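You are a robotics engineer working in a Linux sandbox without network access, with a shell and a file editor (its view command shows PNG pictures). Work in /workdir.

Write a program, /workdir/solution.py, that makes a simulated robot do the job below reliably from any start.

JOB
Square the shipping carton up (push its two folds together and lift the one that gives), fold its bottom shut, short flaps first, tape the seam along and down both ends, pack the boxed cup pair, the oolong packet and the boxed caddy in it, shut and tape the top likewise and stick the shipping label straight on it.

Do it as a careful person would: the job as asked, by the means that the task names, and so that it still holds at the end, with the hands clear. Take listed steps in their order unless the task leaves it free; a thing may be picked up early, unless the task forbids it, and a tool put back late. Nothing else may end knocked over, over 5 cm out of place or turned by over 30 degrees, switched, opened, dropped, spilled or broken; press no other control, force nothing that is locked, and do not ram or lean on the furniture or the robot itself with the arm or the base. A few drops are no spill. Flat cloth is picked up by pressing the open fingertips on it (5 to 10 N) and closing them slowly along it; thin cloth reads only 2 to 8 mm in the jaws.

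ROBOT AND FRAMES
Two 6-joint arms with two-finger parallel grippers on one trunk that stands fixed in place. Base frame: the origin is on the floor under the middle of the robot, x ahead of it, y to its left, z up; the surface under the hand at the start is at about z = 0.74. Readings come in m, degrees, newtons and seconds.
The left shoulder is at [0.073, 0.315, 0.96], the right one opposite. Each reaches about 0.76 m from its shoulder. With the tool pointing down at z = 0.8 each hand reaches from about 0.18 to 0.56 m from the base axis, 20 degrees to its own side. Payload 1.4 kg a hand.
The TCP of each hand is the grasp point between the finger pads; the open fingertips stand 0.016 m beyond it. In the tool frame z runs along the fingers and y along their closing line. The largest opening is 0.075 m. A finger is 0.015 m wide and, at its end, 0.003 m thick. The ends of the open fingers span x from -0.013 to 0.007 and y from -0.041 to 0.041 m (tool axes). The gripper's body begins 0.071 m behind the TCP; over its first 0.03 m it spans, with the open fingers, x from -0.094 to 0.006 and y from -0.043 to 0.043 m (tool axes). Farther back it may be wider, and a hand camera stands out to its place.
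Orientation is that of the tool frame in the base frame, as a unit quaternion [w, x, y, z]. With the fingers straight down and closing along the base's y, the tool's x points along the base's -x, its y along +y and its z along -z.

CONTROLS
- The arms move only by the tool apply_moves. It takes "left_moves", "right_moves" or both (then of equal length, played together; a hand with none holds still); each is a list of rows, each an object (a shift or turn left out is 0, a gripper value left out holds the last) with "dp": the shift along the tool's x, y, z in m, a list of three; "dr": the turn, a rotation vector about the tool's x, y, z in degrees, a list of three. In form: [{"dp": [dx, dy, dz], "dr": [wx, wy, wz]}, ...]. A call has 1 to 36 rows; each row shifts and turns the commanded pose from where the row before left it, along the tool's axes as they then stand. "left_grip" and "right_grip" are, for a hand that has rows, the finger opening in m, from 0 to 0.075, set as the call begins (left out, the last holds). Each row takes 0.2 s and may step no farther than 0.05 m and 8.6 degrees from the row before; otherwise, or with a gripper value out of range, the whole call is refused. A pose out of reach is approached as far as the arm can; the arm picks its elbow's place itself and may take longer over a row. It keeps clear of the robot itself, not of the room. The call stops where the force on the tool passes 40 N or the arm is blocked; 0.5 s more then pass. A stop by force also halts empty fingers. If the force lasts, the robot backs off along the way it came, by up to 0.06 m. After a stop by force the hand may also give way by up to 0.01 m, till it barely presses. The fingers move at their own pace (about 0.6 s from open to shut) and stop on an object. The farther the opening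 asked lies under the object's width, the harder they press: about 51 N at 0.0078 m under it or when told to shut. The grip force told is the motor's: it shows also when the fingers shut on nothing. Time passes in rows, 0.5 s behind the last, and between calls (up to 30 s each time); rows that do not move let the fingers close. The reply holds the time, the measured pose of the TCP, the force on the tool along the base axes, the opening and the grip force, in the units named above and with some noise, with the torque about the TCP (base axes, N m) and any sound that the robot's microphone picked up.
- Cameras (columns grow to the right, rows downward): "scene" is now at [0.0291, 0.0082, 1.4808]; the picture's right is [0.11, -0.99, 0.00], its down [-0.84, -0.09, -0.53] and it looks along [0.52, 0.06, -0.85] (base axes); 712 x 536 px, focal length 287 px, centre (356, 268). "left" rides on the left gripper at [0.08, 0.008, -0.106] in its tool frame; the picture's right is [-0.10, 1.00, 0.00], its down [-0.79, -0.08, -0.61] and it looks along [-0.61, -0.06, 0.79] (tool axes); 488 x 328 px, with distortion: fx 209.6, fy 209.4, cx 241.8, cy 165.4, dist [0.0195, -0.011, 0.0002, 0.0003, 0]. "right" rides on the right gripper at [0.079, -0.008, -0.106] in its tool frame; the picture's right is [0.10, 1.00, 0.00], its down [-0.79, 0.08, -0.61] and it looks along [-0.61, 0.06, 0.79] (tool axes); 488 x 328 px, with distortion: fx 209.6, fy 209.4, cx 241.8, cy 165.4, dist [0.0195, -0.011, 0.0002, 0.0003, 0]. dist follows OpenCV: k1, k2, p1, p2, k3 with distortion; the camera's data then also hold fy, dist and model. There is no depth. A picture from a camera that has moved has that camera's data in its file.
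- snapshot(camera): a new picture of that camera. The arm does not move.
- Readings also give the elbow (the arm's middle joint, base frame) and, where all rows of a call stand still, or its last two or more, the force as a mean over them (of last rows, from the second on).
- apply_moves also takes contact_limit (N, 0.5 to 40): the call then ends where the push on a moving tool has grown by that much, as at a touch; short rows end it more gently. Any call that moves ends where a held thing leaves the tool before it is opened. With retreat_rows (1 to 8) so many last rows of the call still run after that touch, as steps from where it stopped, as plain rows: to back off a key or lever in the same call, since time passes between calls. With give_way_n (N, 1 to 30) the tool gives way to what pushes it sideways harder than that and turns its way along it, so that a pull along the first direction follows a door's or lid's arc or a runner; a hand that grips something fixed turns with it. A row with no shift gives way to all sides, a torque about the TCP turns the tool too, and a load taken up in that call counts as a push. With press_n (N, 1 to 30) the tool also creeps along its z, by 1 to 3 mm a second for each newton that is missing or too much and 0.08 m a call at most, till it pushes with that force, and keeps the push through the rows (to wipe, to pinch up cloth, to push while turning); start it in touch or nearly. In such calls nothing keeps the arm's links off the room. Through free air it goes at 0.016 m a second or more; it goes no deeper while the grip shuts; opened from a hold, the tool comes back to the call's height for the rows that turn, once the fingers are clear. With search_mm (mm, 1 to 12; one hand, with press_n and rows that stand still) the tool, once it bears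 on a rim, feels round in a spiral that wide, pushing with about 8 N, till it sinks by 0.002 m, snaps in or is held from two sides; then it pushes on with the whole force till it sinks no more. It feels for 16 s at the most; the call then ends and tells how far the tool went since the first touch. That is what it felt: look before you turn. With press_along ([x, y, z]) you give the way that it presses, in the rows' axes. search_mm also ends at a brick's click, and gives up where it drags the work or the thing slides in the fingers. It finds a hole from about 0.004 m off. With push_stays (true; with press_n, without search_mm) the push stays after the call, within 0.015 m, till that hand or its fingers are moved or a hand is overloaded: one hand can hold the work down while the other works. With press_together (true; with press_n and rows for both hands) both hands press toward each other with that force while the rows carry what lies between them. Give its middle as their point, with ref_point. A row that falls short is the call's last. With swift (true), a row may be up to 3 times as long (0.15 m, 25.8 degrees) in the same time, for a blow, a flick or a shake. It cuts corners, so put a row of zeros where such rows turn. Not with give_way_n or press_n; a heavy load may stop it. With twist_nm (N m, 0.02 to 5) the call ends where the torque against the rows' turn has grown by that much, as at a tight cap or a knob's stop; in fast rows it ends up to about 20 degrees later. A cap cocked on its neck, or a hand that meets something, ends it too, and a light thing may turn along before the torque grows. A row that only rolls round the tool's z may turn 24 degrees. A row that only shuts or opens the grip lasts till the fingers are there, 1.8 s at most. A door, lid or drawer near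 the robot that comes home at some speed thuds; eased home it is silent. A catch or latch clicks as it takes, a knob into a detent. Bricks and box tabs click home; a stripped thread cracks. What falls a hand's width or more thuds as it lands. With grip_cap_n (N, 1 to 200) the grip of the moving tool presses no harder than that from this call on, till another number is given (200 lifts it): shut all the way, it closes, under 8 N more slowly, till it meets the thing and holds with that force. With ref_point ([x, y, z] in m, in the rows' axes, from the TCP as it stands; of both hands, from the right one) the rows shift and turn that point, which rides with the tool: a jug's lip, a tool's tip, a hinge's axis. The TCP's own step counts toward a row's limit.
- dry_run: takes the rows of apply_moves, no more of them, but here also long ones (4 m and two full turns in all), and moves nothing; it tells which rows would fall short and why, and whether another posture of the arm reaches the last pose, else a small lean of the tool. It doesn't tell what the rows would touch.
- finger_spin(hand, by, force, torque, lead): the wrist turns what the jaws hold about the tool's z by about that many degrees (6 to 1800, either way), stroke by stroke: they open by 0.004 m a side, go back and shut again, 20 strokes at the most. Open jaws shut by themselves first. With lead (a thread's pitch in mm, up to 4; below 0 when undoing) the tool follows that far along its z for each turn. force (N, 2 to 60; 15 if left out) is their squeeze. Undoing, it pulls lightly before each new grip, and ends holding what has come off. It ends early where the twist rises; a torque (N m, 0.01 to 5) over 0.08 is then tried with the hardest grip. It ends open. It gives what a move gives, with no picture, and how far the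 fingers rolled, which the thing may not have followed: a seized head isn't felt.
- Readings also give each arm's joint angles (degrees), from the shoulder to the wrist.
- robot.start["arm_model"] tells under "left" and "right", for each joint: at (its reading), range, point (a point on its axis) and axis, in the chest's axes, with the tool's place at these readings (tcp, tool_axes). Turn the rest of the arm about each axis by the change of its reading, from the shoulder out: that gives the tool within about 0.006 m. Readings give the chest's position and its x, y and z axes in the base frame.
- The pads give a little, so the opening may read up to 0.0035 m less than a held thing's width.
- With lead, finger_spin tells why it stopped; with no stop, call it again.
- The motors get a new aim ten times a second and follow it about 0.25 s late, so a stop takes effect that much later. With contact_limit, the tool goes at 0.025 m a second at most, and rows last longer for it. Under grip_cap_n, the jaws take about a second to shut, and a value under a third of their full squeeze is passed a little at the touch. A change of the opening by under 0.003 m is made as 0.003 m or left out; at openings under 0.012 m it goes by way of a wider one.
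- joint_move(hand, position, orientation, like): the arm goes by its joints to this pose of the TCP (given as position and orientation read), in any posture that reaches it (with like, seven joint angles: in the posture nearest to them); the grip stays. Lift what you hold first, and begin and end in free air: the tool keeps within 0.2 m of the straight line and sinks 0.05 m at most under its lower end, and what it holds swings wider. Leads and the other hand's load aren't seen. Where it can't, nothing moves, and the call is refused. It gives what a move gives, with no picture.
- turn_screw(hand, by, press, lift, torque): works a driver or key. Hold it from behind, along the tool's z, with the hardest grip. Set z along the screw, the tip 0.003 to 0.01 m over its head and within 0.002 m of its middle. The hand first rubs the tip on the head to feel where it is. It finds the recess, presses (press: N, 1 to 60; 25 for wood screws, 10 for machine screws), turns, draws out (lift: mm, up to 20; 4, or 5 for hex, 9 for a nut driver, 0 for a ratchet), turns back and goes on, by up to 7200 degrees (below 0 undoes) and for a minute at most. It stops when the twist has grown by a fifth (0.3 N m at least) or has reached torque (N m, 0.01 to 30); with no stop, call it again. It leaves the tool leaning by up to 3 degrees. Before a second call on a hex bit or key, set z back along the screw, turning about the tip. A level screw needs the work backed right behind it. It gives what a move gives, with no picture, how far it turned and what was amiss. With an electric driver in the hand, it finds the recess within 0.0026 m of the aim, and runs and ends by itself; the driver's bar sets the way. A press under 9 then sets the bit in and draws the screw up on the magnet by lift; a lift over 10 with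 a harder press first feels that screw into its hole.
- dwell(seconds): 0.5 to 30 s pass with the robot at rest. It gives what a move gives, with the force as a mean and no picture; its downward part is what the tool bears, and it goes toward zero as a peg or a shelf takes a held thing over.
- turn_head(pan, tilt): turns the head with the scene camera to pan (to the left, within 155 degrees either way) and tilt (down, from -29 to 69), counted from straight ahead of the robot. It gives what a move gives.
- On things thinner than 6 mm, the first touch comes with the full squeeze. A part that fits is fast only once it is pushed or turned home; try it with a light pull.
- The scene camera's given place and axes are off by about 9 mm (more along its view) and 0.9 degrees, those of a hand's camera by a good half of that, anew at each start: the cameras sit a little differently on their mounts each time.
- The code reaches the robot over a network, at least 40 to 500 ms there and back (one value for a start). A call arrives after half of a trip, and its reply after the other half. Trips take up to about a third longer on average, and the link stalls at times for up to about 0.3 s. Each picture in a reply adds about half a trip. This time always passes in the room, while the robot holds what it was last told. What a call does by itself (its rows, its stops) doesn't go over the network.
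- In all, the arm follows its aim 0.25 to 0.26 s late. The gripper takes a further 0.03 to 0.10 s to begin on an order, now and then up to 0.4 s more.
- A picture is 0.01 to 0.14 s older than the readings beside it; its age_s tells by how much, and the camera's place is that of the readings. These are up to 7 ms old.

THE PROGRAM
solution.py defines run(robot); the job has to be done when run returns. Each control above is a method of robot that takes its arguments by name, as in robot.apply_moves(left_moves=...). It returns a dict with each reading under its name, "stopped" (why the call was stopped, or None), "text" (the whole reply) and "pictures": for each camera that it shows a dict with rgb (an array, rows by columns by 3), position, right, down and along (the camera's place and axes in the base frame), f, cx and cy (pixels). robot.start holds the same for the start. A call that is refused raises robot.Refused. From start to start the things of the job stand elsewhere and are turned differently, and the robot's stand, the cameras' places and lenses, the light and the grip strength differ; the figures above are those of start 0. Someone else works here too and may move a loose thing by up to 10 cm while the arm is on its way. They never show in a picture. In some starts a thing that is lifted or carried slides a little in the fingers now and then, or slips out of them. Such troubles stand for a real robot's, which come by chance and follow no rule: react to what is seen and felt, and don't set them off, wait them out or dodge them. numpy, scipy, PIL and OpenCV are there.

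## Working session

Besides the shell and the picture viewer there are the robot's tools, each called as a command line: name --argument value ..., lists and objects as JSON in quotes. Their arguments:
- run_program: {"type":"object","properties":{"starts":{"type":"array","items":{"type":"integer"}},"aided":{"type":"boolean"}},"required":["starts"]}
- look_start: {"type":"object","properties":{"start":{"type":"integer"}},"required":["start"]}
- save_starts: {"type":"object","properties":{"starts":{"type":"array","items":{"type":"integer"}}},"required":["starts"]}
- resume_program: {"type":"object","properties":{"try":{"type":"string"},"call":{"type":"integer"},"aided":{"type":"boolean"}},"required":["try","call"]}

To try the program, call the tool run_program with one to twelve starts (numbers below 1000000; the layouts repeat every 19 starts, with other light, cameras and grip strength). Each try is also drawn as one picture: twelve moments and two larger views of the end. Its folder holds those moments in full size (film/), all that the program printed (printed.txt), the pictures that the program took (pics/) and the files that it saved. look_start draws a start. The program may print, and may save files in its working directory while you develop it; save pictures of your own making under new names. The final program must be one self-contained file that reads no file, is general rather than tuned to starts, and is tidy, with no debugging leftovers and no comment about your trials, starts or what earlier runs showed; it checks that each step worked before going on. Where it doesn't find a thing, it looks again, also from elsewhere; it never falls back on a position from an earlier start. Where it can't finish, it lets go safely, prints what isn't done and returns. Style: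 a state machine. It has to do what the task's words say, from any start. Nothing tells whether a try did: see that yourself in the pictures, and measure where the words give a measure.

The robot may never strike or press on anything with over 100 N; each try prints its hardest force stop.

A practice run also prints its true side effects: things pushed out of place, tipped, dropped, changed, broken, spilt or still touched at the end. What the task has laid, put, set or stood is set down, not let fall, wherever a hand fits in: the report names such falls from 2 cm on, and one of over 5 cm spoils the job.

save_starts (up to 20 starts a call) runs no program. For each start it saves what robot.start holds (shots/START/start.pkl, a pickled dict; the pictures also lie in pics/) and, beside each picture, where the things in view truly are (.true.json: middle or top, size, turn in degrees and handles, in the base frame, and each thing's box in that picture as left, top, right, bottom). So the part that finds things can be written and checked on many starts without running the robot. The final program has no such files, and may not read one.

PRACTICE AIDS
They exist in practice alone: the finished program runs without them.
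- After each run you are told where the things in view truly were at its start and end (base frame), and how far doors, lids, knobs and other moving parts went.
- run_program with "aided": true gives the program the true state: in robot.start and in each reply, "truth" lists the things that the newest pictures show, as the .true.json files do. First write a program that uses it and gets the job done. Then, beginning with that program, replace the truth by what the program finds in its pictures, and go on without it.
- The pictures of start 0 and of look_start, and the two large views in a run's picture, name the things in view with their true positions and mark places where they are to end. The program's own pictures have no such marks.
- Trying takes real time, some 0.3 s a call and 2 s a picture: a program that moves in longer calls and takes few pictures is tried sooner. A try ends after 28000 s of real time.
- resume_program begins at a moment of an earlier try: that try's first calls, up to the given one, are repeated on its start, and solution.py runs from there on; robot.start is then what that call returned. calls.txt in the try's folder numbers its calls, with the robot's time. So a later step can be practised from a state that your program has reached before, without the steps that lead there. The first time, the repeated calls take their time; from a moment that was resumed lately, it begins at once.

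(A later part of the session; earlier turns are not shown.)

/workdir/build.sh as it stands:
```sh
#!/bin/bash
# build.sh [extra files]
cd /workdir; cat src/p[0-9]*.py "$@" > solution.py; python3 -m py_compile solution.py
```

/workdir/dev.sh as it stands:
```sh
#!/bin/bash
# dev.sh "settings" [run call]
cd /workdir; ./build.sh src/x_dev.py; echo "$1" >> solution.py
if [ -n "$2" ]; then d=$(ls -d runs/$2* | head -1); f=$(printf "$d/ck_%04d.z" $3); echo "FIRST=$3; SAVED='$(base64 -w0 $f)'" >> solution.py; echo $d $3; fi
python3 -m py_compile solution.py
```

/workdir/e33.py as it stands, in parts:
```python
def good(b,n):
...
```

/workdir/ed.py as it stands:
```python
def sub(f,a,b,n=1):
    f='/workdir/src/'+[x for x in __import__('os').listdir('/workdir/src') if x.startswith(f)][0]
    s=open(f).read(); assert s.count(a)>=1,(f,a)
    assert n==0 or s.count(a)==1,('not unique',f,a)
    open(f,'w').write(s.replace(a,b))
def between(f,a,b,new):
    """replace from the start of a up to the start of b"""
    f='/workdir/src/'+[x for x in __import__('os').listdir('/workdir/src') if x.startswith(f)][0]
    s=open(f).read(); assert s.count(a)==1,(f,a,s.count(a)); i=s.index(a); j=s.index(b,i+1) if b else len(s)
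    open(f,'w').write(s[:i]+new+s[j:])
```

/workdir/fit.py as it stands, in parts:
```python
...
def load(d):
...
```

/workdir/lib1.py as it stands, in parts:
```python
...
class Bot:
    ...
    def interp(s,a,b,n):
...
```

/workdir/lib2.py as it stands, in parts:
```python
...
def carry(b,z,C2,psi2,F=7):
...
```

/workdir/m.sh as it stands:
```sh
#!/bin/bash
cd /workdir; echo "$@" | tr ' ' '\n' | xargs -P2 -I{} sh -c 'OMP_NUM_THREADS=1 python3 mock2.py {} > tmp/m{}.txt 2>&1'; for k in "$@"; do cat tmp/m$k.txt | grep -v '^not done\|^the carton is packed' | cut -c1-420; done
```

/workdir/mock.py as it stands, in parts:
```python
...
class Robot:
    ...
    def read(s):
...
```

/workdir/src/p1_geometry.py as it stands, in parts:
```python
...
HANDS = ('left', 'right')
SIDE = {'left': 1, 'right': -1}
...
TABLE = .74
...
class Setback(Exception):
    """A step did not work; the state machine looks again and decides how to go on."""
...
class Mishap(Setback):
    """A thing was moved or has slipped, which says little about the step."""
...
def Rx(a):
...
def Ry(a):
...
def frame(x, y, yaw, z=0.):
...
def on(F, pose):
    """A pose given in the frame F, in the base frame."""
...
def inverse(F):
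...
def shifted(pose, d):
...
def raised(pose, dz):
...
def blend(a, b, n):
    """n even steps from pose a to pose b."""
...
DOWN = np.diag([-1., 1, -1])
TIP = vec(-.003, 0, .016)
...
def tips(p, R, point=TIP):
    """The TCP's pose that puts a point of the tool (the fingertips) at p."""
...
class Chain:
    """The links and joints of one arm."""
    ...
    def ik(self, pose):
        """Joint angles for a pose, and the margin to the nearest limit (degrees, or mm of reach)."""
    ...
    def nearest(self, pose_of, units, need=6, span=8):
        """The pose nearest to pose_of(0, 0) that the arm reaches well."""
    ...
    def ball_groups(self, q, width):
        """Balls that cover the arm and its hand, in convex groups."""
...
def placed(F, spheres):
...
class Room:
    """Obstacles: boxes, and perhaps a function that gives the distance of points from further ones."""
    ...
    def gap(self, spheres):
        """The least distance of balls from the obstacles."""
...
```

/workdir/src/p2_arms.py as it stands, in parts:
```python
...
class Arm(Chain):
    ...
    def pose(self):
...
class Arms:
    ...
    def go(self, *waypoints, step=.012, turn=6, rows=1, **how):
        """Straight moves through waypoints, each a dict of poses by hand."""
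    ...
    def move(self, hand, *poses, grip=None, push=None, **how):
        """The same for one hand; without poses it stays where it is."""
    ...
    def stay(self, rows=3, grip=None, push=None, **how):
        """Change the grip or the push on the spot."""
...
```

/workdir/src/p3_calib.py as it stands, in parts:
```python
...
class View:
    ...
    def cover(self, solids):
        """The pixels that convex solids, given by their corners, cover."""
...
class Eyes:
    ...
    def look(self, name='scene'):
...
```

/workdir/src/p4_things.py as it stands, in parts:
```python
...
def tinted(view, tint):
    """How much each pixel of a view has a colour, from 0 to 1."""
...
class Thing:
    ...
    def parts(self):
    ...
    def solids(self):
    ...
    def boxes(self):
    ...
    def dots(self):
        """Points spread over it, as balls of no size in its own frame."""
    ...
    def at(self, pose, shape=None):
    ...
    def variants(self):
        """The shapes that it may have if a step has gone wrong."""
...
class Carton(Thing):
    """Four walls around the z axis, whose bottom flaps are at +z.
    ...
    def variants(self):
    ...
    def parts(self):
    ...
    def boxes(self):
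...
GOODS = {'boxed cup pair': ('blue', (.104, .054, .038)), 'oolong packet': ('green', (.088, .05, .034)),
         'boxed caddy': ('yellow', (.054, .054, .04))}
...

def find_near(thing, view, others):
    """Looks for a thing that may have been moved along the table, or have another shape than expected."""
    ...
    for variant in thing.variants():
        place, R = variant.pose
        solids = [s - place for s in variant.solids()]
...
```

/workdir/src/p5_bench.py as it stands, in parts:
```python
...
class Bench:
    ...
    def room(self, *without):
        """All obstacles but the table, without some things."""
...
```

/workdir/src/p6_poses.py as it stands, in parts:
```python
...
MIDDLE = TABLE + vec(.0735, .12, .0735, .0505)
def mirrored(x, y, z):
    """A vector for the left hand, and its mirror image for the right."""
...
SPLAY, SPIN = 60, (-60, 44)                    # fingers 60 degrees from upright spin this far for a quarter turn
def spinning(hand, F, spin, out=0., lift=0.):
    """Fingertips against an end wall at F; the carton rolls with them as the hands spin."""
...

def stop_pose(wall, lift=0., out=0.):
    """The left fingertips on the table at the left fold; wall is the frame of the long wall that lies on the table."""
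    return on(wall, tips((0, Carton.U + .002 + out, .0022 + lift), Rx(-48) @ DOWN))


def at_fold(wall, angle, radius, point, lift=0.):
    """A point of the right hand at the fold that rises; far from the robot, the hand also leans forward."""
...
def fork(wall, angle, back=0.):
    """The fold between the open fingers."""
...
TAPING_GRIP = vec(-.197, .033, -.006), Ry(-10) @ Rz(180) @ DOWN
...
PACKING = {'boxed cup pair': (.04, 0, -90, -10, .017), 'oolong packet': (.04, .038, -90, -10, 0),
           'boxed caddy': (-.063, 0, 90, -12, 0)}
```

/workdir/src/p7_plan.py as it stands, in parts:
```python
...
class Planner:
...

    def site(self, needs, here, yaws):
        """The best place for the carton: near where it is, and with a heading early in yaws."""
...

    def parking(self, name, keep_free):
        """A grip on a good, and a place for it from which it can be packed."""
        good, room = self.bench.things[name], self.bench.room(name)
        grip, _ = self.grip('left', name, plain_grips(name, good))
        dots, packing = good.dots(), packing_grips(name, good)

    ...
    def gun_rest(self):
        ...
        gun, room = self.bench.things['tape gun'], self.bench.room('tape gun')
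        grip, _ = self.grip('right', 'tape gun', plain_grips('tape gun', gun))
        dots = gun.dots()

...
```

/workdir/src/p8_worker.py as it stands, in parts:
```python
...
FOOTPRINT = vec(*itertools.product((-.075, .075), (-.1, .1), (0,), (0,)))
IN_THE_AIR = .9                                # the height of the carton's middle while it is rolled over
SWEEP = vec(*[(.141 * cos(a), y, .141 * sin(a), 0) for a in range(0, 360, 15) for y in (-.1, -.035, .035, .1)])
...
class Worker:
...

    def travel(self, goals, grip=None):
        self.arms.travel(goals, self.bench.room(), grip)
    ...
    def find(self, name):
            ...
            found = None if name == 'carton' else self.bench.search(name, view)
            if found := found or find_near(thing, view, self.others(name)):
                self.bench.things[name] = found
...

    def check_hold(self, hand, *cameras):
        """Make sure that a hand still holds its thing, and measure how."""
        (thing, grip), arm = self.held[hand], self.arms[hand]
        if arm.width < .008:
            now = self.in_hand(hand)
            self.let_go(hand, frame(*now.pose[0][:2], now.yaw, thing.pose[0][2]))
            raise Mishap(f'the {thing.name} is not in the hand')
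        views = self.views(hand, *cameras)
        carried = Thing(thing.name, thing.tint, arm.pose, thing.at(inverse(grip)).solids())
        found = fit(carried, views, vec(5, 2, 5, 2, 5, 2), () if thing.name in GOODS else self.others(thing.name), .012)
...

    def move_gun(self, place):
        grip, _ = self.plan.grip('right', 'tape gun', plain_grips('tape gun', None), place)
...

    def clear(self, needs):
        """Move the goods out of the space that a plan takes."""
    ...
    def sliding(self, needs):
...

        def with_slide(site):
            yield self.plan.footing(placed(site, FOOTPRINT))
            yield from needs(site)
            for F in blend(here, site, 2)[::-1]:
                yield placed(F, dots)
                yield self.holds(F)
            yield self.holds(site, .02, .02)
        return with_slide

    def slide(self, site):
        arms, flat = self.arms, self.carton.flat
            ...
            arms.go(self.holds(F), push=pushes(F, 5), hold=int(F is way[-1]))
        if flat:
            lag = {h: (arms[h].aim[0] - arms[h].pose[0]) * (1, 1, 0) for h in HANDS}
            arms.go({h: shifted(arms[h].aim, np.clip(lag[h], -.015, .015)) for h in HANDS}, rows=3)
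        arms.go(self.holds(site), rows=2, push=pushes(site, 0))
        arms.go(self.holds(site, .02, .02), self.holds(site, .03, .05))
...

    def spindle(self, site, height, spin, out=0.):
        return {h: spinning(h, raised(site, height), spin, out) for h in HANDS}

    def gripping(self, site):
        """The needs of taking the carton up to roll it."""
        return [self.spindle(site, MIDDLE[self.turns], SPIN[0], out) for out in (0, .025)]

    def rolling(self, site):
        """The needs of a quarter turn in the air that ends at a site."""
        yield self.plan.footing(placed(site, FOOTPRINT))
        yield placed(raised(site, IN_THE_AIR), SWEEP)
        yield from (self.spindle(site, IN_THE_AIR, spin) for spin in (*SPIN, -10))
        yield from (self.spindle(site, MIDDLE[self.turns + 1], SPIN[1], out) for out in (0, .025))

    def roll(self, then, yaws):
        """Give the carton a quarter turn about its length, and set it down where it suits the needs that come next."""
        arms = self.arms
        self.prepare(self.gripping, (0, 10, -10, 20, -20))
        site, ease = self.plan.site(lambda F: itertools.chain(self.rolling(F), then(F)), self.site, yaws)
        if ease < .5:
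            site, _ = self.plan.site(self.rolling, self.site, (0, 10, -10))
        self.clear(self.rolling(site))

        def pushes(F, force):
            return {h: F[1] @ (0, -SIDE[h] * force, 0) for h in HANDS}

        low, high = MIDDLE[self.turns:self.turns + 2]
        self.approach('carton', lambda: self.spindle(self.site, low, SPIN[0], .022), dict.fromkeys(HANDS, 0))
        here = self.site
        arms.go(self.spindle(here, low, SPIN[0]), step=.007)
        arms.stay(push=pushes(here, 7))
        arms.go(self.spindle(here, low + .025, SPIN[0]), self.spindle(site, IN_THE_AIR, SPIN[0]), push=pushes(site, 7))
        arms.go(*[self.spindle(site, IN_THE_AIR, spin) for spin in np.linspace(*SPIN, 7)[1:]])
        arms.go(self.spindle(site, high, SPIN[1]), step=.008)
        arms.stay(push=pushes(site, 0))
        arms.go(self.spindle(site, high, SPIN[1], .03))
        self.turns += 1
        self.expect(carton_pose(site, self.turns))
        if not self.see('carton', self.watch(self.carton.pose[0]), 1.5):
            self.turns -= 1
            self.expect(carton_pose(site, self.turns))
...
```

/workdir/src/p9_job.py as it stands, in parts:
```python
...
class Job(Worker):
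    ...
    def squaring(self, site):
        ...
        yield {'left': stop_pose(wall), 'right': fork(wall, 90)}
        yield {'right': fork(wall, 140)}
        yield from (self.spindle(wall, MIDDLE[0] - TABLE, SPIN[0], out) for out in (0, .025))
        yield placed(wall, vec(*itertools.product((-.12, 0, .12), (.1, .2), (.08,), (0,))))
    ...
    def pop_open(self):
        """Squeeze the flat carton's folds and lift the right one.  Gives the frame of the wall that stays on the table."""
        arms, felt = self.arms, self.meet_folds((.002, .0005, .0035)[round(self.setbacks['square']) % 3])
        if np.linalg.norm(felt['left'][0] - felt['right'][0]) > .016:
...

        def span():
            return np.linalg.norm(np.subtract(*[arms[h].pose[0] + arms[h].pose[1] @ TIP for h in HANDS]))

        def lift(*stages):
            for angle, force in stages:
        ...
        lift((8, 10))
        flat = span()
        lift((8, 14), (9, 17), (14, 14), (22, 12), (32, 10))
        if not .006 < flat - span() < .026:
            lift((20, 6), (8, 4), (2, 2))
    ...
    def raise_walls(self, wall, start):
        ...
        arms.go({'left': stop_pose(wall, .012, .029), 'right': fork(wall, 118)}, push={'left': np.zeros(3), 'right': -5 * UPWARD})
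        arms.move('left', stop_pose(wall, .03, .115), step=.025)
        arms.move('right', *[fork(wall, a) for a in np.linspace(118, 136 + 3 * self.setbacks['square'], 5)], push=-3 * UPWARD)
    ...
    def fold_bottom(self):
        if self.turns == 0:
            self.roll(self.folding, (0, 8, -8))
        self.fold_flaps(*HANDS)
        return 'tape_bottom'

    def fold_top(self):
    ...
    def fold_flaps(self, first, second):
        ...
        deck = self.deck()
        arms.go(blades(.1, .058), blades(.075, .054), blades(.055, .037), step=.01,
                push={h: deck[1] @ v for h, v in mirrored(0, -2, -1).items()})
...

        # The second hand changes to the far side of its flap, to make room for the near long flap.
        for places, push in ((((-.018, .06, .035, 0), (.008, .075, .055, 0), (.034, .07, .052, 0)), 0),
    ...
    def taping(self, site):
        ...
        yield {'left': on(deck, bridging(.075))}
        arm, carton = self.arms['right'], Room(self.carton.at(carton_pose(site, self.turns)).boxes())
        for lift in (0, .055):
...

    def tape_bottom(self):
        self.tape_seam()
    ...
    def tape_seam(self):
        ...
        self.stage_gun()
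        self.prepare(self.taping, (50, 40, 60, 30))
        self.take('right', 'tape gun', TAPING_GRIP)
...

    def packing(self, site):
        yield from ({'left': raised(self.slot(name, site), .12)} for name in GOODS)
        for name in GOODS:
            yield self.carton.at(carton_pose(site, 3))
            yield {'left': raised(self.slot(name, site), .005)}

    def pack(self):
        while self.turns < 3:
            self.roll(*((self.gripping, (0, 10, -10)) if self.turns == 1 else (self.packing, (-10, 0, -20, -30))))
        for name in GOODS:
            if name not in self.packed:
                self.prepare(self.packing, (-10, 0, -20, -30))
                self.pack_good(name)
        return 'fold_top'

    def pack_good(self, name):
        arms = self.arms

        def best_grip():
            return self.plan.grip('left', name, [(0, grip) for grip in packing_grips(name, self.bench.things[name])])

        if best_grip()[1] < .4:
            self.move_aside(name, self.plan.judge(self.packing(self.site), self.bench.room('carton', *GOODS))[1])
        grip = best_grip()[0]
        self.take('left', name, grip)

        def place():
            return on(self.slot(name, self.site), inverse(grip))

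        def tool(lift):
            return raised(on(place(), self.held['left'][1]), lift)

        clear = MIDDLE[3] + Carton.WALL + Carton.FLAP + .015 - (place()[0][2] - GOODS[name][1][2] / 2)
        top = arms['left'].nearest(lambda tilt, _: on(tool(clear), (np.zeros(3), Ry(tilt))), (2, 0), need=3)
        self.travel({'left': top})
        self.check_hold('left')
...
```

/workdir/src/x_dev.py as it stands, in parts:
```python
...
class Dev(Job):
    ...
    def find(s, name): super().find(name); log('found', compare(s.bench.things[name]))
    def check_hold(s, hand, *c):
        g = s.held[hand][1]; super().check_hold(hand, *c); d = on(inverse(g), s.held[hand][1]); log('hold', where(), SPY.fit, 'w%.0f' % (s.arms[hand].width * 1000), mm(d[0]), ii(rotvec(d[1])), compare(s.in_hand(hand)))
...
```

```bash
cd /workdir; cat > tmp/e.py <<'EOF'
from ed import *
# planner
between('p7','    def site(self, needs','    def parking(','''    def site(self, needs, here, yaws, movable=GOODS):
        """The best place for the carton: near where it is, with a heading early in yaws, and with few goods to move."""
        options = [(.1 + .03 * k + .7 * math.hypot(x - here[0][0], y - here[0][1]), frame(x, y, yaw))
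                   for k, yaw in enumerate(yaws) for x, y in SITES]
        return self.choose(options, needs, self.bench.room('carton', *movable), penalty=lambda space: .1 * len(self.in_the_way(space)))

    def grip(self, hand, name, grips, *places, room=None):
        """The best of some grips (cost, grip) on a thing where it lies and at further places."""
        def needs(grip):
            return ({hand: raised(on(F, grip), lift)} for F in (self.bench.things[name].pose, *places) for lift in (0, .06))

        return self.choose(grips, needs, room or self.bench.room(name), .075 if name in GOODS else .05)

    def plain_grip(self, hand, name, *places):
        """A grip by which a thing can be moved; if need be, one for which the carton has to make way."""
        grips = plain_grips(name, self.bench.things[name])
        grip, ease = self.grip(hand, name, grips, *places)
        if ease < .2:
            grip, ease = self.grip(hand, name, grips, *places, room=self.bench.room(name, 'carton'))
        if ease < -.4:
            raise Setback(f'there is no room to take the {name}')
        return grip

    def packing_grip(self, name, room=None):
        return self.grip('left', name, [(0, grip) for grip in packing_grips(name, self.bench.things[name])], room=room)

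''')
sub('p7',"        grip, _ = self.grip('left', name, plain_grips(name, good))\n        dots, packing = good.dots(), packing_grips(name, good)",
 "        grip, dots, packing = self.plain_grip('left', name), good.dots(), packing_grips(name, good)")
sub('p7',"        grip, _ = self.grip('right', 'tape gun', plain_grips('tape gun', gun))\n        dots = gun.dots()",
 "        grip, dots = self.plain_grip('right', 'tape gun'), gun.dots()")
# worker
between('p8','IN_THE_AIR =','UPWARD','')
between('p8','    def check_hold(','        views = self.views(hand, *cameras)','''    def check_hold(self, hand, *cameras):
        """Make sure that a hand still holds its thing, and measure how."""
        (thing, grip), arm = self.held[hand], self.arms[hand]
        if arm.width < (.04 if thing.name in GOODS else .008):
            now = self.in_hand(hand)
            self.let_go(hand, frame(*now.pose[0][:2], now.yaw, thing.pose[0][2]))
            self.arms.move(hand, grip=arm.width + .02, rows=2)
            raise Mishap(f'the {thing.name} is not in the hand')
''')
between('p8','    def move_gun(','    def clear(','''    def carry(self, hand, name, grip, place):
        """Move a thing to a place, after sliding the carton off if it stands in the arm's way."""
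        arm, start = self.arms[hand], self.bench.things[name].pose
        space = np.vstack([balls for F in (start, place) for lift in (0, .06)
                           for balls in arm.ball_groups(arm.ik(raised(on(F, grip), lift))[0], .075 if name in GOODS else .05)])
        if self.carton_room(self.site).gap(space) < .002:
            site, ease = self.plan.site(self.sliding(lambda F: [self.carton_room(F).gap(space) / .02]), self.site, [self.carton.yaw], ())
            if ease < 0:
                raise Setback(f'the carton stands too near to the {name}')
            self.slide(site)
            self.look_round()
        self.take(hand, name, grip)
        self.put(hand, place)

    def move_gun(self, place):
        self.carry('right', 'tape gun', self.plan.plain_grip('right', 'tape gun', place), place)

    def move_aside(self, name, keep_free):
        self.carry('left', name, *self.plan.parking(name, keep_free))

''')
sub('p8','''    def travel(self, goals, grip=None):''','''    def carton_room(self, site):
        """The carton as an obstacle, were it slid to a site."""
        return Room(self.carton.at(on(site, on(inverse(self.site), self.carton.pose))).boxes())

    def travel(self, goals, grip=None):''')
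between('p8','        def with_slide(site):','        return with_slide','''        def with_slide(site):
            yield self.plan.footing(placed(site, FOOTPRINT))
            yield from needs(site)
            for F in blend(here, site, 2)[::-1]:
                yield placed(F, dots)
                yield self.holds(F)
            yield self.holds(site, .02, .02)
            for turn in (-3, 3):
                yield from needs(on(site, frame(0, 0, turn)))
''')
between('p8','        if flat:\n            lag','        arms.go(self.holds(site), rows=2','''        lag = {h: (arms[h].aim[0] - arms[h].pose[0]) * (1, 1, 0) for h in HANDS}
        arms.go({h: shifted(arms[h].aim, np.clip(lag[h], -.015, .015)) for h in HANDS}, rows=3)
''')
between('p8','    def spindle(',None,'''    def spindle(self, site, height, spin, out=0.):
        return {h: spinning(h, raised(site, height), spin, out) for h in HANDS}

    def span(self):
        """The distance between the two hands' fingertips."""
        return np.linalg.norm(np.subtract(*[arm.pose[0] + arm.pose[1] @ TIP for arm in self.arms.arm.values()]))

    def gripping(self, site, turns=None):
        """The needs of taking the carton up to roll it."""
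        return [self.spindle(site, MIDDLE[turns or self.turns], SPIN[0], out) for out in (0, .025)]

    def rolling(self):
        """For stages of a quarter turn: the hands' spin, a height that keeps the carton just off the table, and its corners."""
        corners = np.vstack(self.carton.parts())
        for share in np.linspace(0, 1, 7):
            points = np.vstack([corners @ Ry(90 * (self.turns + np.clip(share + d, 0, 1)) - 90).T for d in (-.12, 0, .12)])
            yield np.interp(share, (0, 1), SPIN), TABLE + .014 - points[:, 2].min(), np.pad(points, ((0, 0), (0, 1)))

    def roll(self, then, yaws):
        """Give the carton a quarter turn about its length, and set it down where it suits the needs that come next."""
        self.prepare(self.gripping, (0, 10, -10, 20, -20))
        arms, here, stages = self.arms, self.site, list(self.rolling())
        low, high = MIDDLE[self.turns:self.turns + 2]

        def needs(F):
            yield self.plan.footing(placed(F, FOOTPRINT))
            yield from (self.spindle(F, height, spin) for spin, height, _ in stages[::3])
            yield from (self.spindle(F, high, SPIN[1], out) for out in (0, .025))
            yield np.vstack([placed(raised(F, height), points) for _, height, points in stages[::2]])
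            yield placed(raised(blend(here, F, 2)[0], stages[0][1]), stages[0][2])

        def pushes(F, force):
            return {h: F[1] @ (0, -SIDE[h] * force, 0) for h in HANDS}

        site, ease = self.plan.site(lambda F: itertools.chain(needs(F), then(F)), here, yaws)
        if ease < .5:
            site, _ = self.plan.site(needs, here, (0, 10, -10))
        self.clear(needs(site))
        self.approach('carton', lambda: self.spindle(self.site, low, SPIN[0], .022), dict.fromkeys(HANDS, 0))
        arms.go(self.spindle(self.site, low, SPIN[0]), step=.007)
        arms.stay(push=pushes(self.site, 7))
        width, way = self.span(), [self.spindle(site, height, spin) for spin, height, _ in stages]
        for leg in ([self.spindle(self.site, stages[0][1], SPIN[0]), way[0]], way[1:3], way[3:5], way[5:]):
            arms.go(*leg, push=pushes(site, 7))
            if self.span() < width - .014:
                break
        else:
            arms.go(self.spindle(site, high, SPIN[1]), step=.006)
        arms.stay(push=pushes(site, 0))
        arms.go({h: shifted(arms[h].aim, site[1] @ v) for h, v in mirrored(0, .03, 0).items()})
        self.expect(carton_pose(site, self.turns + 1))
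        if not self.see('carton', self.watch(self.carton.pose[0]), 1.5):
            self.park()
            view = self.eyes.look()
            guesses = [self.carton.at(carton_pose(site, self.turns + k)) for k in (0, 1)]
            self.bench.things['carton'] = find_near(guesses, view, self.others('carton')) or guesses[0]
        if abs(self.carton.pose[1][2] @ carton_pose(site, self.turns)[1][2]) > .5:
            raise Mishap('the carton has not rolled over')
        self.turns += 1
''')
sub('p8',"find_near(thing, view, self.others(name))","find_near(thing.variants(), view, self.others(name))")
between('p4','def find_near(','        place, R = variant.pose','''def find_near(variants, view, others):
    """Looks for a thing that may have been moved along the table, and may have one of several shapes."""
    worth = (2 * tinted(view, variants[0].tint) - 1) * ~view.hidden * ~view.cover([s for other in others for s in other.solids()])
    guesses, shifts = [], np.arange(-.125, .13, .025)
    for variant in variants:
''')
# job
sub('p9',"""        def span():
            return np.linalg.norm(np.subtract(*[arms[h].pose[0] + arms[h].pose[1] @ TIP for h in HANDS]))

""","")
sub('p9',"arms, felt = self.arms, self.meet_folds(","felt = self.meet_folds(")
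sub('p9',"flat = span()","flat = self.span()")
sub('p9',"flat - span()","flat - self.span()")
sub('p9',"""        if self.turns == 0:
            self.roll(self.folding, (0, 8, -8))
""","""        if self.turns == 0:
            if self.carton.shape[0] < 78:
                return 'square'
            self.roll(self.folding, (0, 8, -8))
""")
sub('p9',"(50, 40, 60, 30)","(55, 60, 50, 65, 45)")
between('p9',"        arm, carton = self.arms['right'], Room(","    def tape_bottom","""        arm, carton = self.arms['right'], self.carton_room(site)
        for lift in (0, .055):
            yield carton.gap(np.vstack(arm.ball_groups(arm.ik(raised(on(self.gun_rest, TAPING_GRIP), lift))[0], .05))) / .02

""")
between('p9',"    def packing(self, site):","        def place():","""    def packing(self, site):
        carton = self.carton.at(carton_pose(site, 3))
        yield from ({'left': raised(self.slot(name, site), .12)} for name in GOODS)
        for name in GOODS:
            yield carton
            yield {'left': raised(self.slot(name, site), .005)}
        name = list(GOODS)[len(self.packed)]
        yield max(.3, self.plan.packing_grip(name, self.bench.room('carton', *GOODS) + carton.boxes())[1])

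    def pack(self):
        yaws = (-10, 0, -20, -30)
        while self.turns < 3:
            self.roll(*((lambda site: self.gripping(site, 2), (0, 10, -10)) if self.turns == 1 else (self.packing, yaws)))
        for name in list(GOODS)[len(self.packed):]:
            for _ in range(3):
                self.prepare(self.packing, yaws)
                grip, ease = self.plan.packing_grip(name)
                if ease >= .3:
                    break
                self.move_aside(name, self.plan.judge(self.packing(self.site), self.bench.room('carton', *GOODS))[1])
            else:
                raise Setback(f'there is no room to take the {name}')
            self.pack_good(name, grip)
        return 'fold_top'

    def pack_good(self, name, grip):
        arms = self.arms
        self.take('left', name, grip)

""")
EOF
PYTHONPATH=. python3 tmp/e.py && ./build.sh && time ./m.sh 0 1 2 3 4 5 6 8 9 10 11 12 13 14 15 16 17 18
```

```text
0 [pair] [cket] > squa(0.45,0.07,0)1.2 grip(0.45,0.14,0)1.1 fold(0.45,0.06,0)1.3 > tapi(0.42,-0.06,55)1.3 > grip(0.48,-0.06,10)1.3 grip(0.51,0.03,0)1.3 pack(0.44,0.12,-10)1.0 > pack(0.41,0.10,-10)1.0 pack(0.41,0.10,-10)1.0 > fold(0.41,0.07,0)1.3 > tapi(0.44,-0.09,55)1.3 > labe(0.44,-0.08,5)1.3 | calls 467 pics 181 sim 1145 cpu 15
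     
1 [pair] [cket] [addy] > [cket] [addy] squa(0.47,0.04,8)1.0 grip(0.45,0.11,8)1.0 fold(0.45,0.04,0)1.3 > tapi(0.45,-0.08,55)1.3 > grip(0.53,-0.08,0)1.3 grip(0.53,-0.06,0)1.3 [pair] pack(0.42,0.07,-20)1.0 pack(0.42,0.07,-20)1.0 [cket] pack(0.42,0.07,-20)1.0 pack(0.42,0.07,-20)1.0 > fold(0.42,0.07,0)1.3 > tapi(0.47,-0.12,50)1.3 > labe(0.44,-0.08,5)1.3 | calls 527 pics 218 sim 1272 cpu 18
     
2 [cket] squa(0.45,0.04,0)0.8 grip(0.45,0.11,0)1.3 fold(0.45,0.06,0)1.3 > tapi(0.42,-0.06,55)1.3 > grip(0.48,-0.06,10)1.3 grip(0.50,0.04,0)1.3 pack(0.41,0.09,-10)1.0 > pack(0.38,0.04,-20)1.0 pack(0.38,0.04,-20)0.3 [addy] pack(0.38,0.04,-20)1.0 > fold(0.41,0.07,0)1.3 > tapi(0.44,-0.09,55)1.3 > labe(0.44,-0.08,5)1.3 | calls 458 pics 178 sim 1133 cpu 15
     
3 [cket] [addy] > [cket] squa(0.42,0.12,0)1.0 grip(0.42,0.19,0)1.1 fold(0.39,0.10,8)1.3 > tapi(0.41,-0.05,55)1.1 > grip(0.38,0.10,0)1.3 grip(0.41,0.13,0)1.3 pack(0.41,0.13,-10)1.0 pack(0.41,0.13,-10)1.0 pack(0.41,0.13,-10)1.0 > fold(0.41,0.12,8)1.3 > tapi(0.41,-0.02,55)1.1 > labe(0.41,0.06,5)1.3 | calls 474 pics 185 sim 1164 cpu 14
     square/slide/l/body:-2
squaring the carton: a pose is out of the left arm's reach
['square:87', 'raise_walls:171', 'move:145', 'go:141', 'play:67', 'play:94']
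4 [pair] [cket] > [cket] squa(0.50,0.07,0)1.3 | calls 86 pics 41 sim 184 cpu 2
     square/raise_walls/l/joint:-3
squaring the carton: a pose is out of the left arm's reach
['square:87', 'raise_walls:171', 'move:145', 'go:141', 'play:67', 'play:94']
5 [pair] [cket] > [pair] squa(0.47,0.10,0)1.3 | calls 88 pics 41 sim 197 cpu 2
     
6 [pair] [cket] squa(0.32,-0.10,-4)1.1 grip(0.33,-0.03,-4)1.3 fold(0.36,0.04,0)1.3 > tapi(0.39,-0.00,55)0.3 > grip(0.38,-0.00,0)1.3 grip(0.36,-0.00,0)1.3 [addy] pack(0.39,0.03,-20)0.5 > pack(0.44,0.12,-10)1.0 > pack(0.41,0.07,-20)1.0 > fold(0.39,0.06,0)1.3 > tapi(0.38,-0.03,45)-0.4 > labe(0.36,-0.02,5)1.3 | calls 479 pics 189 sim 1161 cpu 27
     pack/approach/l/room:-5 pack/roll/l/room:-5
8 [pair] [cket] > squa(0.42,0.09,0)1.1 grip(0.42,0.16,0)1.3 fold(0.41,0.06,0)1.3 > tapi(0.41,-0.08,55)1.2 > grip(0.45,-0.09,10)1.3 grip(0.45,0.09,0)1.3 pack(0.42,0.10,-10)1.0 pack(0.42,0.10,-10)1.0 pack(0.42,0.10,-10)1.0 > fold(0.42,0.10,8)1.3 > tapi(0.41,-0.02,55)1.1 > labe(0.41,-0.02,5)1.3 | calls 459 pics 177 sim 1130 cpu 14
     
squaring the carton: there is no room to set the oolong packet down
['square:86', 'prepare:49', 'prepare:235', 'clear:178', 'move_aside:52', 'move_aside:172', 'parking:131']
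9 [pair] [cket] | calls 28 pics 18 sim 62 cpu 3
     
10 [pair] [cket] > squa(0.48,0.07,0)1.2 grip(0.48,0.14,0)1.2 fold(0.48,0.06,0)1.3 > tapi(0.47,-0.11,55)1.3 > grip(0.51,-0.12,0)1.3 grip(0.53,-0.12,0)1.3 [cket] pack(0.42,0.10,-10)1.0 pack(0.42,0.10,-10)1.0 pack(0.42,0.10,-10)0.3 [addy] pack(0.42,0.10,-10)1.0 > fold(0.42,0.07,0)1.3 > tapi(0.47,-0.12,50)1.3 > labe(0.47,-0.06,5)1.3 | calls 486 pics 194 sim 1202 cpu 18
     square/watch/l/joint:-2
11 [pair] [addy] > squa(0.39,0.07,8)1.1 grip(0.38,0.14,8)1.2 fold(0.39,0.10,8)1.3 > tapi(0.41,-0.08,55)1.2 > grip(0.44,0.04,0)1.3 grip(0.42,0.07,0)1.3 > pack(0.41,0.07,-10)0.3 [pair] pack(0.41,0.07,-10)1.0 pack(0.41,0.07,-10)0.3 [cket] pack(0.41,0.07,-10)1.0 pack(0.41,0.07,-10)0.5 > fold(0.39,0.07,0)1.3 > tapi(0.41,-0.09,55)1.1 > labe(0.41,-0.02,5)1.3 | calls 495 pics 199 sim 1223 cpu 21
     
squaring the carton: there is no free way for the arm
['square:83', 'stage_gun:67', 'move_gun:169', 'carry:166', 'put:143', 'travel:37', 'travel:217']
12  | calls 8 pics 5 sim 18 cpu 3
     square/take/r/body:-2
squaring the carton: the carton stands too near to the tape gun
['square:83', 'stage_gun:67', 'move_gun:169', 'carry:162']
13  | calls 1 pics 1 sim 7 cpu 1
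     
14 [pair] [cket] > squa(0.38,0.12,8)0.9 grip(0.36,0.19,8)1.2 fold(0.39,0.10,8)1.3 > tapi(0.41,-0.05,55)1.1 > grip(0.38,0.10,0)1.3 grip(0.36,0.15,0)1.3 pack(0.36,0.15,-10)1.0 pack(0.36,0.15,-10)1.0 pack(0.36,0.15,-10)0.3 [addy] pack(0.36,0.15,-10)1.0 > fold(0.38,0.12,8)1.3 > tapi(0.41,-0.02,55)1.1 > labe(0.41,0.01,5)1.3 | calls 478 pics 186 sim 1186 cpu 16
     square/slide/l/body:-11
squaring the carton: a pose is out of the left arm's reach
['square:87', 'raise_walls:171', 'move:145', 'go:141', 'play:67', 'play:94']
15 [addy] > squa(0.47,0.12,0)0.9 | calls 58 pics 25 sim 131 cpu 2
     square/raise_walls/l/joint:-5
16 [pair] [cket] [addy] > [cket] squa(0.38,0.09,0)0.9 grip(0.37,0.16,0)1.2 fold(0.36,0.06,0)1.3 > tapi(0.39,-0.12,50)0.8 > grip(0.35,0.04,0)1.3 grip(0.38,0.07,0)1.3 pack(0.38,0.10,-10)0.9 pack(0.38,0.10,-10)1.0 pack(0.38,0.10,-10)1.0 > fold(0.38,0.10,8)1.3 > tapi(0.39,-0.11,45)1.0 > labe(0.38,-0.08,5)1.3 | calls 491 pics 193 sim 1206 cpu 17
     square/take/r/room:-18 square/put/r/room:-24 square/slide/r/body:-14 tidy/take/r/room:-18 tidy/put/r/room:-24
17 [cket] [addy] > squa(0.39,0.09,8)1.1 grip(0.38,0.16,8)1.1 fold(0.39,0.10,8)1.3 > tapi(0.41,-0.09,55)1.2 > grip(0.41,0.06,0)1.3 grip(0.39,0.09,0)1.3 pack(0.39,0.09,-10)1.0 pack(0.39,0.09,-10)0.5 pack(0.39,0.09,-10)1.0 > fold(0.39,0.07,0)1.3 > tapi(0.41,-0.12,45)1.3 > labe(0.41,-0.08,5)1.3 | calls 457 pics 177 sim 1134 cpu 16
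     
18 [pair] [addy] > [pair] squa(0.38,0.09,8)1.1 grip(0.36,0.16,8)1.1 fold(0.36,0.09,8)1.3 > tapi(0.41,-0.11,55)1.2 > grip(0.41,0.04,0)1.3 grip(0.41,0.07,0)1.3 > pack(0.41,0.07,-10)0.3 [pair] pack(0.41,0.07,-10)1.0 pack(0.41,0.07,-10)0.3 [cket] pack(0.41,0.07,-10)1.0 pack(0.41,0.07,-10)0.8 > fold(0.39,0.07,0)1.3 > tapi(0.41,-0.12,45)1.3 > labe(0.41,-0.05,5)1.3 | calls 510 pics 207 sim 1248 cpu 22
     
real	2m3.117s
user	3m49.785s
sys	0m1.015s
```

```bash
cd /workdir; for d in runs/0[5-7]*; do echo -n "$d:$(ls $d | grep '^ck_' | head -1)  "; done; echo; sed -n 110,275p src/p3* | grep -n "def \|class "
```

```text
runs/050_start2:  runs/051_start2:  runs/052_start2:  runs/053_start2:  runs/054_start2:  runs/055_start2:  runs/056_start2:  runs/057_start2:  runs/058_start2:  runs/059_start2:  runs/060_start13:  runs/060_start4:  runs/060_start7:  runs/060_start8:  runs/061_start13:  runs/061_start4:  runs/061_start7:  runs/061_start8:  runs/062_start4:  runs/063_start17:ck_0053.z  runs/063_start2:ck_0053.z  runs/064_start2:ck_0287.z  runs/065_start1:ck_0056.z  runs/065_start17:ck_0053.z  runs/065_start4:ck_0056.z  runs/065_start8:ck_0055.z  runs/066_start1:ck_0081.z  runs/067_start1:ck_0056.z  runs/067_start17:ck_0053.z  runs/067_start4:ck_0056.z  runs/067_start8:ck_0055.z  runs/068_start17:ck_0114.z  runs/069_start17:ck_0114.z  runs/070_start17:ck_0114.z  
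11:def tracks(views):
15:    def root(k, i):
34:def adjust(views, sightings, poses_of, spread):
43:    def stacked(x):
46:    def total(values, index, size):
79:def nudged(pose, x):
84:class Eyes:
89:    def __init__(self, robot, arms):
97:    def look(self, name='scene'):
112:    def calibrate(self, count=12):
127:    def solve(self, views, shots):
128:        def poses_of(x):
158:    def reframe(self, F, views):
```

```bash
cd /workdir; cat > tmp/t.py <<'EOF'
exec(open('/workdir/load.py').read())
a=Chain('left')
for x,y in ((.5,.07),(.47,.1),(.47,.12),(.42,.12),(.52,.12)):
    wall=frame(x,y+.07,0,TABLE)
    for out,lift in ((0,0),(.029,.012),(.115,.03)):
        q,m=a.ik(stop_pose(wall,lift,out)); print(x,y,out,q.round(),round(m,1))
EOF
python3 tmp/t.py; python3 why.py 12 | tail -5;  V=1 python3 mock2.py 13 | head;  V=1 python3 mock2.py 9 | head
```

```text
0.5 0.07 0 [ -9.  72.  57.  62.  43. -14.] 26.4
0.5 0.07 0.029 [-12.  73.  50.  70.  43. -18.] 18.4
0.5 0.07 0.115 [-22.  90.  14.  99.  46. -31.] -10.9
0.47 0.1 0 [-13.  67.  66.  61.  44. -20.] 27.3
0.47 0.1 0.029 [-17.  69.  60.  69.  45. -24.] 19.4
0.47 0.1 0.115 [-26.  87.  20.  99.  48. -36.] -11.4
0.47 0.12 0 [-16.  69.  62.  65.  44. -23.] 22.8
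0.47 0.12 0.029 [-19.  71.  55.  73.  45. -27.] 14.7
0.47 0.12 0.115 [-28.  90.  14. 104.  49. -39.] -15.9
0.42 0.12 0 [-18.  60.  83.  56.  45. -25.] 32.1
0.42 0.12 0.029 [-21.  61.  78.  64.  46. -30.] 24.5
0.42 0.12 0.115 [-31.  71.  54.  86.  51. -42.] 2.4
0.52 0.12 0 [-14.  93.  14.  89.  44. -21.] -0.8
0.52 0.12 0.029 [-17.  91.  14.  93.  45. -25.] -12.1
0.52 0.12 0.115 [-26.  90.  14. 102.  48. -36.] -52.6
right [-35.  31. 116.  44.  80.  42.] [ 0.309 -0.405  0.793] room 0.0 61 body 0.09 15 arm 0.516 207
squaring the carton: there is no free way for the arm
['square:83', 'stage_gun:67', 'move_gun:169', 'carry:166', 'put:143', 'travel:37', 'travel:217']
not done: squaring the carton, folding the bottom, taping the bottom, packing, folding the top, taping the top, labelling, putting the tape gun back
[] [ 0.324 -0.635  0.769] -78.0 [ 0.47  -0.435  0.769]
   survey rest [ 0.407 -0.443  0.769] -43
squaring the carton: the carton stands too near to the tape gun
['square:83', 'stage_gun:67', 'move_gun:169', 'carry:162']
not done: squaring the carton, folding the bottom, taping the bottom, packing, folding the top, taping the top, labelling, putting the tape gun back
13  | calls 1 pics 1 sim 7 cpu 1
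     
   survey rest [ 0.279 -0.485  0.769] -78
   square boxed cup pair [0.54  0.2   0.759]
squaring the carton: there is no room to set the oolong packet down
['square:86', 'prepare:49', 'prepare:235', 'clear:178', 'move_aside:52', 'move_aside:172', 'parking:131']
not done: squaring the carton, folding the bottom, taping the bottom, packing, folding the top, taping the top, labelling, putting the tape gun back
9 [pair] [cket] | calls 28 pics 18 sim 62 cpu 3
     
```

```bash
cd /workdir; for r in runs/067_start1 runs/067_start4 runs/067_start8; do echo $r; awk '/READY folding/{n=0} /fold_flaps/ && !/see|>>/ {n++; if(n>=1 && n<=4) print}' $r/log.txt | sed 's/  */ /g; s/ t[0-9]* / /; s/fold_flaps:[0-9]*\/fold_[a-z]*//' | cut -c1-200; done
```

```text
runs/067_start1
195 prepare:1728/fold_flaps l[190 402 984] e[-1 -1 2] [0 -0 0] F[1 0 1] w0 r[212 -400 979] e[-2 3 1] [0 -0 -0] F[1 -0 1] w0
195 CHECK fold_bottom 1 prepare:1728/fold_flaps
198 approach:1606/fold_flaps l[353 152 974] e[1 2 -7] [1 1 0] F[1 0 0] w75 r[408 -138 968] e[2 -1 -6] [-1 0 -0] F[-3 0 -0] w0
202 approach:1610/fold_flaps 
203 approach:1611/fold_flaps 
204  l[356 70 958] e[-1 -0 -1] [-1 0 -0] F[0 4 3] w75 r[402 -60 951] e[-3 -3 -2] [0 2 0] F[0 -4 3] w0
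600 approach:1606/fold_flaps l[382 218 901] e[-1 2 -4] [-1 1 0] F[-2 -1 0] w0 r[341 -76 909] e[-4 -2 -2] [-1 1 -1] F[-0 -0 2] w75
604 approach:1610/fold_flaps 
605 approach:1611/fold_flaps 
606  l[389 162 903] e[6 24 20] [-2 2 5] F[-8 20 14] w0 r[414 -30 902] e[70 -38 12] [-3 -9 -15] F[1 -20 6] w75
runs/067_start4
191 prepare:1728/fold_flaps l[197 400 980] e[-2 -2 1] [-0 -0 0] F[1 1 1] w0 r[187 -400 982] e[-1 2 2] [-0 -1 0] F[2 -0 1] w0
191 CHECK fold_bottom 1 prepare:1728/fold_flaps
194 approach:1606/fold_flaps l[391 197 978] e[2 3 -2] [0 -1 -0] F[-3 -1 0] w75 r[426 -95 970] e[-1 0 -4] [-1 1 -1] F[-3 1 0] w0
198 approach:1610/fold_flaps 
199 approach:1611/fold_flaps 
200  l[391 124 961] e[0 6 2] [1 0 1] F[0 6 2] w75 r[429 -14 955] e[-1 -2 2] [0 1 0] F[1 -3 4] w0
581 approach:1606/fold_flaps l[424 236 901] e[-4 3 -3] [2 2 0] F[-2 -1 1] w0 r[383 -59 905] e[0 -3 -6] [-1 1 -1] F[0 -0 1] w75
585 approach:1610/fold_flaps 
586 approach:1611/fold_flaps 
587  l[427 160 882] e[-2 6 -2] [1 1 1] F[0 5 2] w0 r[382 22 887] e[-3 -2 -3] [-1 2 -0] F[-4 -5 3] w75
runs/067_start8
249 prepare:1728/fold_flaps l[200 401 980] e[-0 -2 -4] [-0 1 -0] F[-0 -2 -1] w0 r[201 -403 985] e[0 0 3] [-0 0 -0] F[2 -0 1] w0
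249 CHECK fold_bottom 1 prepare:1728/fold_flaps
252 approach:1606/fold_flaps l[294 191 974] e[-1 -0 -7] [1 1 -0] F[1 -0 1] w75 r[345 -101 969] e[1 -4 -5] [-1 1 -0] F[-0 -1 1] w0
256 approach:1610/fold_flaps 
257 approach:1611/fold_flaps 
258  l[293 112 959] e[-5 -2 -1] [-1 1 -1] F[-1 3 2] w75 r[345 -16 955] e[1 -1 2] [0 0 -0] F[1 -3 3] w0
581 approach:1606/fold_flaps l[334 269 902] e[3 0 -3] [0 0 -0] F[1 0 1] w0 r[331 -24 905] e[-1 -0 -6] [-1 1 -1] F[-1 -0 1] w75
585 approach:1610/fold_flaps 
586 approach:1611/fold_flaps 
587  l[340 194 880] e[-2 1 -4] [0 1 0] F[-1 4 3] w0 r[319 54 887] e[-2 -4 -3] [-1 1 -0] F[-2 -5 3] w75
```

```bash
cd /workdir; cat > tmp/e.py <<'EOF'
from ed import *
sub('p9',"arms.move('left', stop_pose(wall, .03, .115), step=.025)","arms.move('left', stop_pose(wall, .135, .115, 25), step=.025)")
sub('p6',"def stop_pose(wall, lift=0., out=0.):","def stop_pose(wall, lift=0., out=0., tilt=48):")
sub('p6',"Rx(-48) @ DOWN","Rx(-tilt) @ DOWN")
between('p9',"        arms.go(blades(.1, .058), blades(.075","        # The second hand changes","""        inward = {h: deck[1] @ v for h, v in mirrored(0, -2, -1).items()}
        for way in (((.1, .058), (.08, .055)), ((.07, .051), (.055, .037))):
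            arms.go(*[blades(*place) for place in way], step=.01, push=inward)
            if max(np.linalg.norm(arms[h].pose[0] - arms[h].aim[0]) for h in HANDS) > .018:
                arms.go(blades(.135, .06), push=dict.fromkeys(HANDS, np.zeros(3)))
                raise Setback('the short flaps have jammed')
        arms.go(blades(.052, .012), blades(.1, 0, 15, .04), step=.01, push=dict.fromkeys(HANDS, -8 * UPWARD))

""")
EOF
PYTHONPATH=. python3 tmp/e.py && ./build.sh && ./m.sh 4 5 15 && ./dev.sh "MAX_SETBACKS=3"
```

```text
packing: a pose is out of the left arm's reach
['pack:396', 'pack_good:411', 'travel:37', 'travel:229', 'play:67', 'play:94']
4 [pair] [cket] > [cket] squa(0.50,0.07,0)1.3 grip(0.49,0.14,0)1.2 fold(0.48,0.06,0)1.3 > tapi(0.51,-0.11,60)1.2 > grip(0.54,-0.12,0)1.3 grip(0.56,0.03,0)1.3 > pack(0.50,0.15,-30)1.0 pack(0.50,0.15,-30)1.0 pack(0.50,0.15,-30)0.3 [addy] pack(0.50,0.15,-30)1.0 | calls 320 pics 138 sim 776 cpu 12
     square/raise_walls/l/joint:-4 square/watch/l/joint:-2 pack/pack_good/l/joint:-6
packing: there is no room to take the boxed caddy
['pack:393', 'move_aside:52', 'move_aside:172', 'parking:117', 'plain_grip:108']
5 [pair] [cket] > [pair] squa(0.47,0.10,0)1.3 grip(0.46,0.17,0)1.3 fold(0.47,0.06,0)1.3 > tapi(0.47,-0.08,55)1.3 > grip(0.54,-0.08,0)1.3 grip(0.56,-0.08,0)1.3 pack(0.42,0.10,-10)1.0 pack(0.42,0.10,-10)1.0 pack(0.42,0.10,-10)0.3 [addy] | calls 289 pics 121 sim 717 cpu 12
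     
15 [addy] > squa(0.47,0.12,0)0.9 grip(0.46,0.19,0)1.3 fold(0.42,0.12,8)1.2 > tapi(0.42,-0.00,60)1.3 > grip(0.41,0.12,0)1.3 grip(0.45,0.16,0)1.3 pack(0.45,0.15,-10)1.0 pack(0.45,0.15,-10)0.6 pack(0.45,0.15,-10)1.0 > fold(0.45,0.13,8)1.3 > tapi(0.45,-0.03,55)1.3 > labe(0.45,0.03,5)1.3 | calls 450 pics 169 sim 1115 cpu 14
     square/raise_walls/l/joint:-1
```

```bash
cd /workdir; cat > tmp/e.py <<'EOF'
from ed import *
sub('p9',"        yield {'right': fork(wall, 140)}\n","        yield {'left': stop_pose(wall, .012, .029)}\n        yield {'right': fork(wall, 140)}\n")
sub('p9',"""    def packing(self, site):
""","""    def over_slot(self, name, pose):
        \"\"\"That pose lifted till the good is above the flaps, and tilted if the arm needs it.\"\"\"
        lifted = raised(pose, 2 * Carton.WALL + Carton.FLAP + .01 - PACKING[name][1])
        return self.arms['left'].nearest(lambda tilt, _: on(lifted, (np.zeros(3), Ry(tilt))), (2, 0), need=4)

    def packing(self, site):
""")
sub('p9',"""            yield {'left': raised(self.slot(name, site), .005)}
""","""            yield {'left': raised(self.slot(name, site), .005)}
        yield from ({'left': self.over_slot(name, self.slot(name, site))} for name in GOODS)
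""")
between('p9',"        clear = MIDDLE[3] + Carton.WALL","        self.travel({'left': top})","        top = self.over_slot(name, tool(0))\n")
EOF
PYTHONPATH=. python3 tmp/e.py && ./build.sh && ./m.sh 4 0 && ./dev.sh "MAX_SETBACKS=3"
```

```text
4 [pair] [cket] > [cket] squa(0.50,0.07,0)1.3 grip(0.49,0.14,0)1.2 fold(0.48,0.06,0)1.3 > tapi(0.51,-0.11,60)1.2 > grip(0.54,-0.12,0)1.3 grip(0.56,0.03,0)1.3 > pack(0.45,0.10,-10)0.3 [pair] pack(0.45,0.10,-10)0.5 > pack(0.47,0.19,-10)0.9 pack(0.47,0.19,-10)0.3 [addy] pack(0.47,0.19,-10)0.9 > fold(0.50,0.10,8)1.3 > tapi(0.51,-0.09,55)1.3 > labe(0.48,-0.05,5)1.3 | calls 528 pics 211 sim 1276 cpu 21
     square/raise_walls/l/joint:-4 square/watch/l/joint:-2
0 [pair] [cket] > [pair] squa(0.41,0.09,16)1.3 grip(0.38,0.16,16)1.2 fold(0.39,0.10,8)1.3 > tapi(0.42,-0.06,55)1.3 > grip(0.48,-0.06,10)1.3 grip(0.48,-0.02,10)1.3 [pair] pack(0.38,0.10,-10)1.0 pack(0.38,0.10,-10)1.0 pack(0.38,0.10,-10)1.0 > fold(0.41,0.07,0)1.3 > tapi(0.44,-0.09,55)1.3 > labe(0.44,-0.08,5)1.3 | calls 487 pics 193 sim 1199 cpu 15
     
```

```bash
cd /workdir; cat > tmp/t.py <<'EOF'
exec(open('/workdir/load.py').read())
a=Chain('left')
for x,y in ((.5,.07),(.47,.12),(.42,.12),(.34,.1),(.32,-.1)):
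    wall=frame(x,y+.07,0,TABLE)
    for name,end in (('a',stop_pose(wall,.135,.115,25)),('b',on(wall,tips((-.04,.215,.137),Ry(-15)@Rx(-25)@DOWN))),('c',on(wall,tips((0,.215,.137),Ry(-25)@Rx(-25)@DOWN)))):
        print(x,y,name,[round(a.ik(p)[1]) for p in blend(stop_pose(wall,.012,.029),end,4)],a.ik(end)[0].round())
EOF
python3 tmp/t.py
```

```text
0.5 0.07 a [15, 10, 3, -6] [-16.  66.  27.  94.  66. -17.]
0.5 0.07 b [25, 28, 30, 31] [-18.  33.  84.  57.  62. -20.]
0.5 0.07 c [27, 34, 39, 43] [-18.  33.  86.  45.  59. -19.]
0.47 0.12 a [12, 8, 3, -4] [-22.  60.  38.  92.  67. -24.]
0.47 0.12 b [21, 24, 26, 27] [-26.  33.  85.  61.  61. -29.]
0.47 0.12 c [23, 29, 34, 38] [-26.  32.  87.  50.  57. -28.]
0.42 0.12 a [21, 18, 13, 8] [-25.  45.  67.  80.  67. -27.]
0.42 0.12 b [28, 30, 30, 30] [-30.  24.  98.  58.  61. -33.]
0.42 0.12 c [30, 34, 38, 40] [-29.  24. 100.  48.  56. -32.]
0.34 0.1 a [34, 29, 24, 19] [-27.  26.  96.  69.  68. -29.]
0.34 0.1 b [39, 38, 35, 32] [-34.   9. 119.  56.  61. -38.]
0.34 0.1 c [41, 42, 42, 42] [-33.   8. 120.  46.  56. -37.]
0.32 -0.1 a [46, 49, 50, 39] [  7.  11. 117.  49.  65.   8.]
0.32 -0.1 b [39, 36, 35, 36] [ 10. -12. 139.  33.  68.  10.]
0.32 -0.1 c [39, 36, 34, 34] [  9. -11. 141.  22.  69.   9.]
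```

```bash
cd /workdir; cat > tmp/e.py <<'EOF'
from ed import *
sub('p9',"arms.move('left', stop_pose(wall, .135, .115, 25), step=.025)","arms.move('left', on(wall, tips((0, .215, .137), Ry(-18) @ Rx(-25) @ DOWN)), step=.025)")
sub('p6',"def stop_pose(wall, lift=0., out=0., tilt=48):","def stop_pose(wall, lift=0., out=0.):")
sub('p6',"Rx(-tilt) @ DOWN))\n\n\ndef at_fold","Rx(-48) @ DOWN))\n\n\ndef at_fold")
EOF
PYTHONPATH=. python3 tmp/e.py && ./build.sh && ./m.sh 4 && ./dev.sh "MAX_SETBACKS=3"
```

```text
4 [pair] [cket] > [cket] squa(0.50,0.07,0)1.3 grip(0.49,0.14,0)1.2 fold(0.48,0.06,0)1.3 > tapi(0.51,-0.11,60)1.2 > grip(0.54,-0.12,0)1.3 grip(0.56,0.03,0)1.3 > pack(0.45,0.10,-10)0.3 [pair] pack(0.45,0.10,-10)0.5 > pack(0.47,0.19,-10)0.9 pack(0.47,0.19,-10)0.3 [addy] pack(0.47,0.19,-10)0.9 > fold(0.50,0.10,8)1.3 > tapi(0.51,-0.09,55)1.3 > labe(0.48,-0.05,5)1.3 | calls 528 pics 211 sim 1274 cpu 21
     
```

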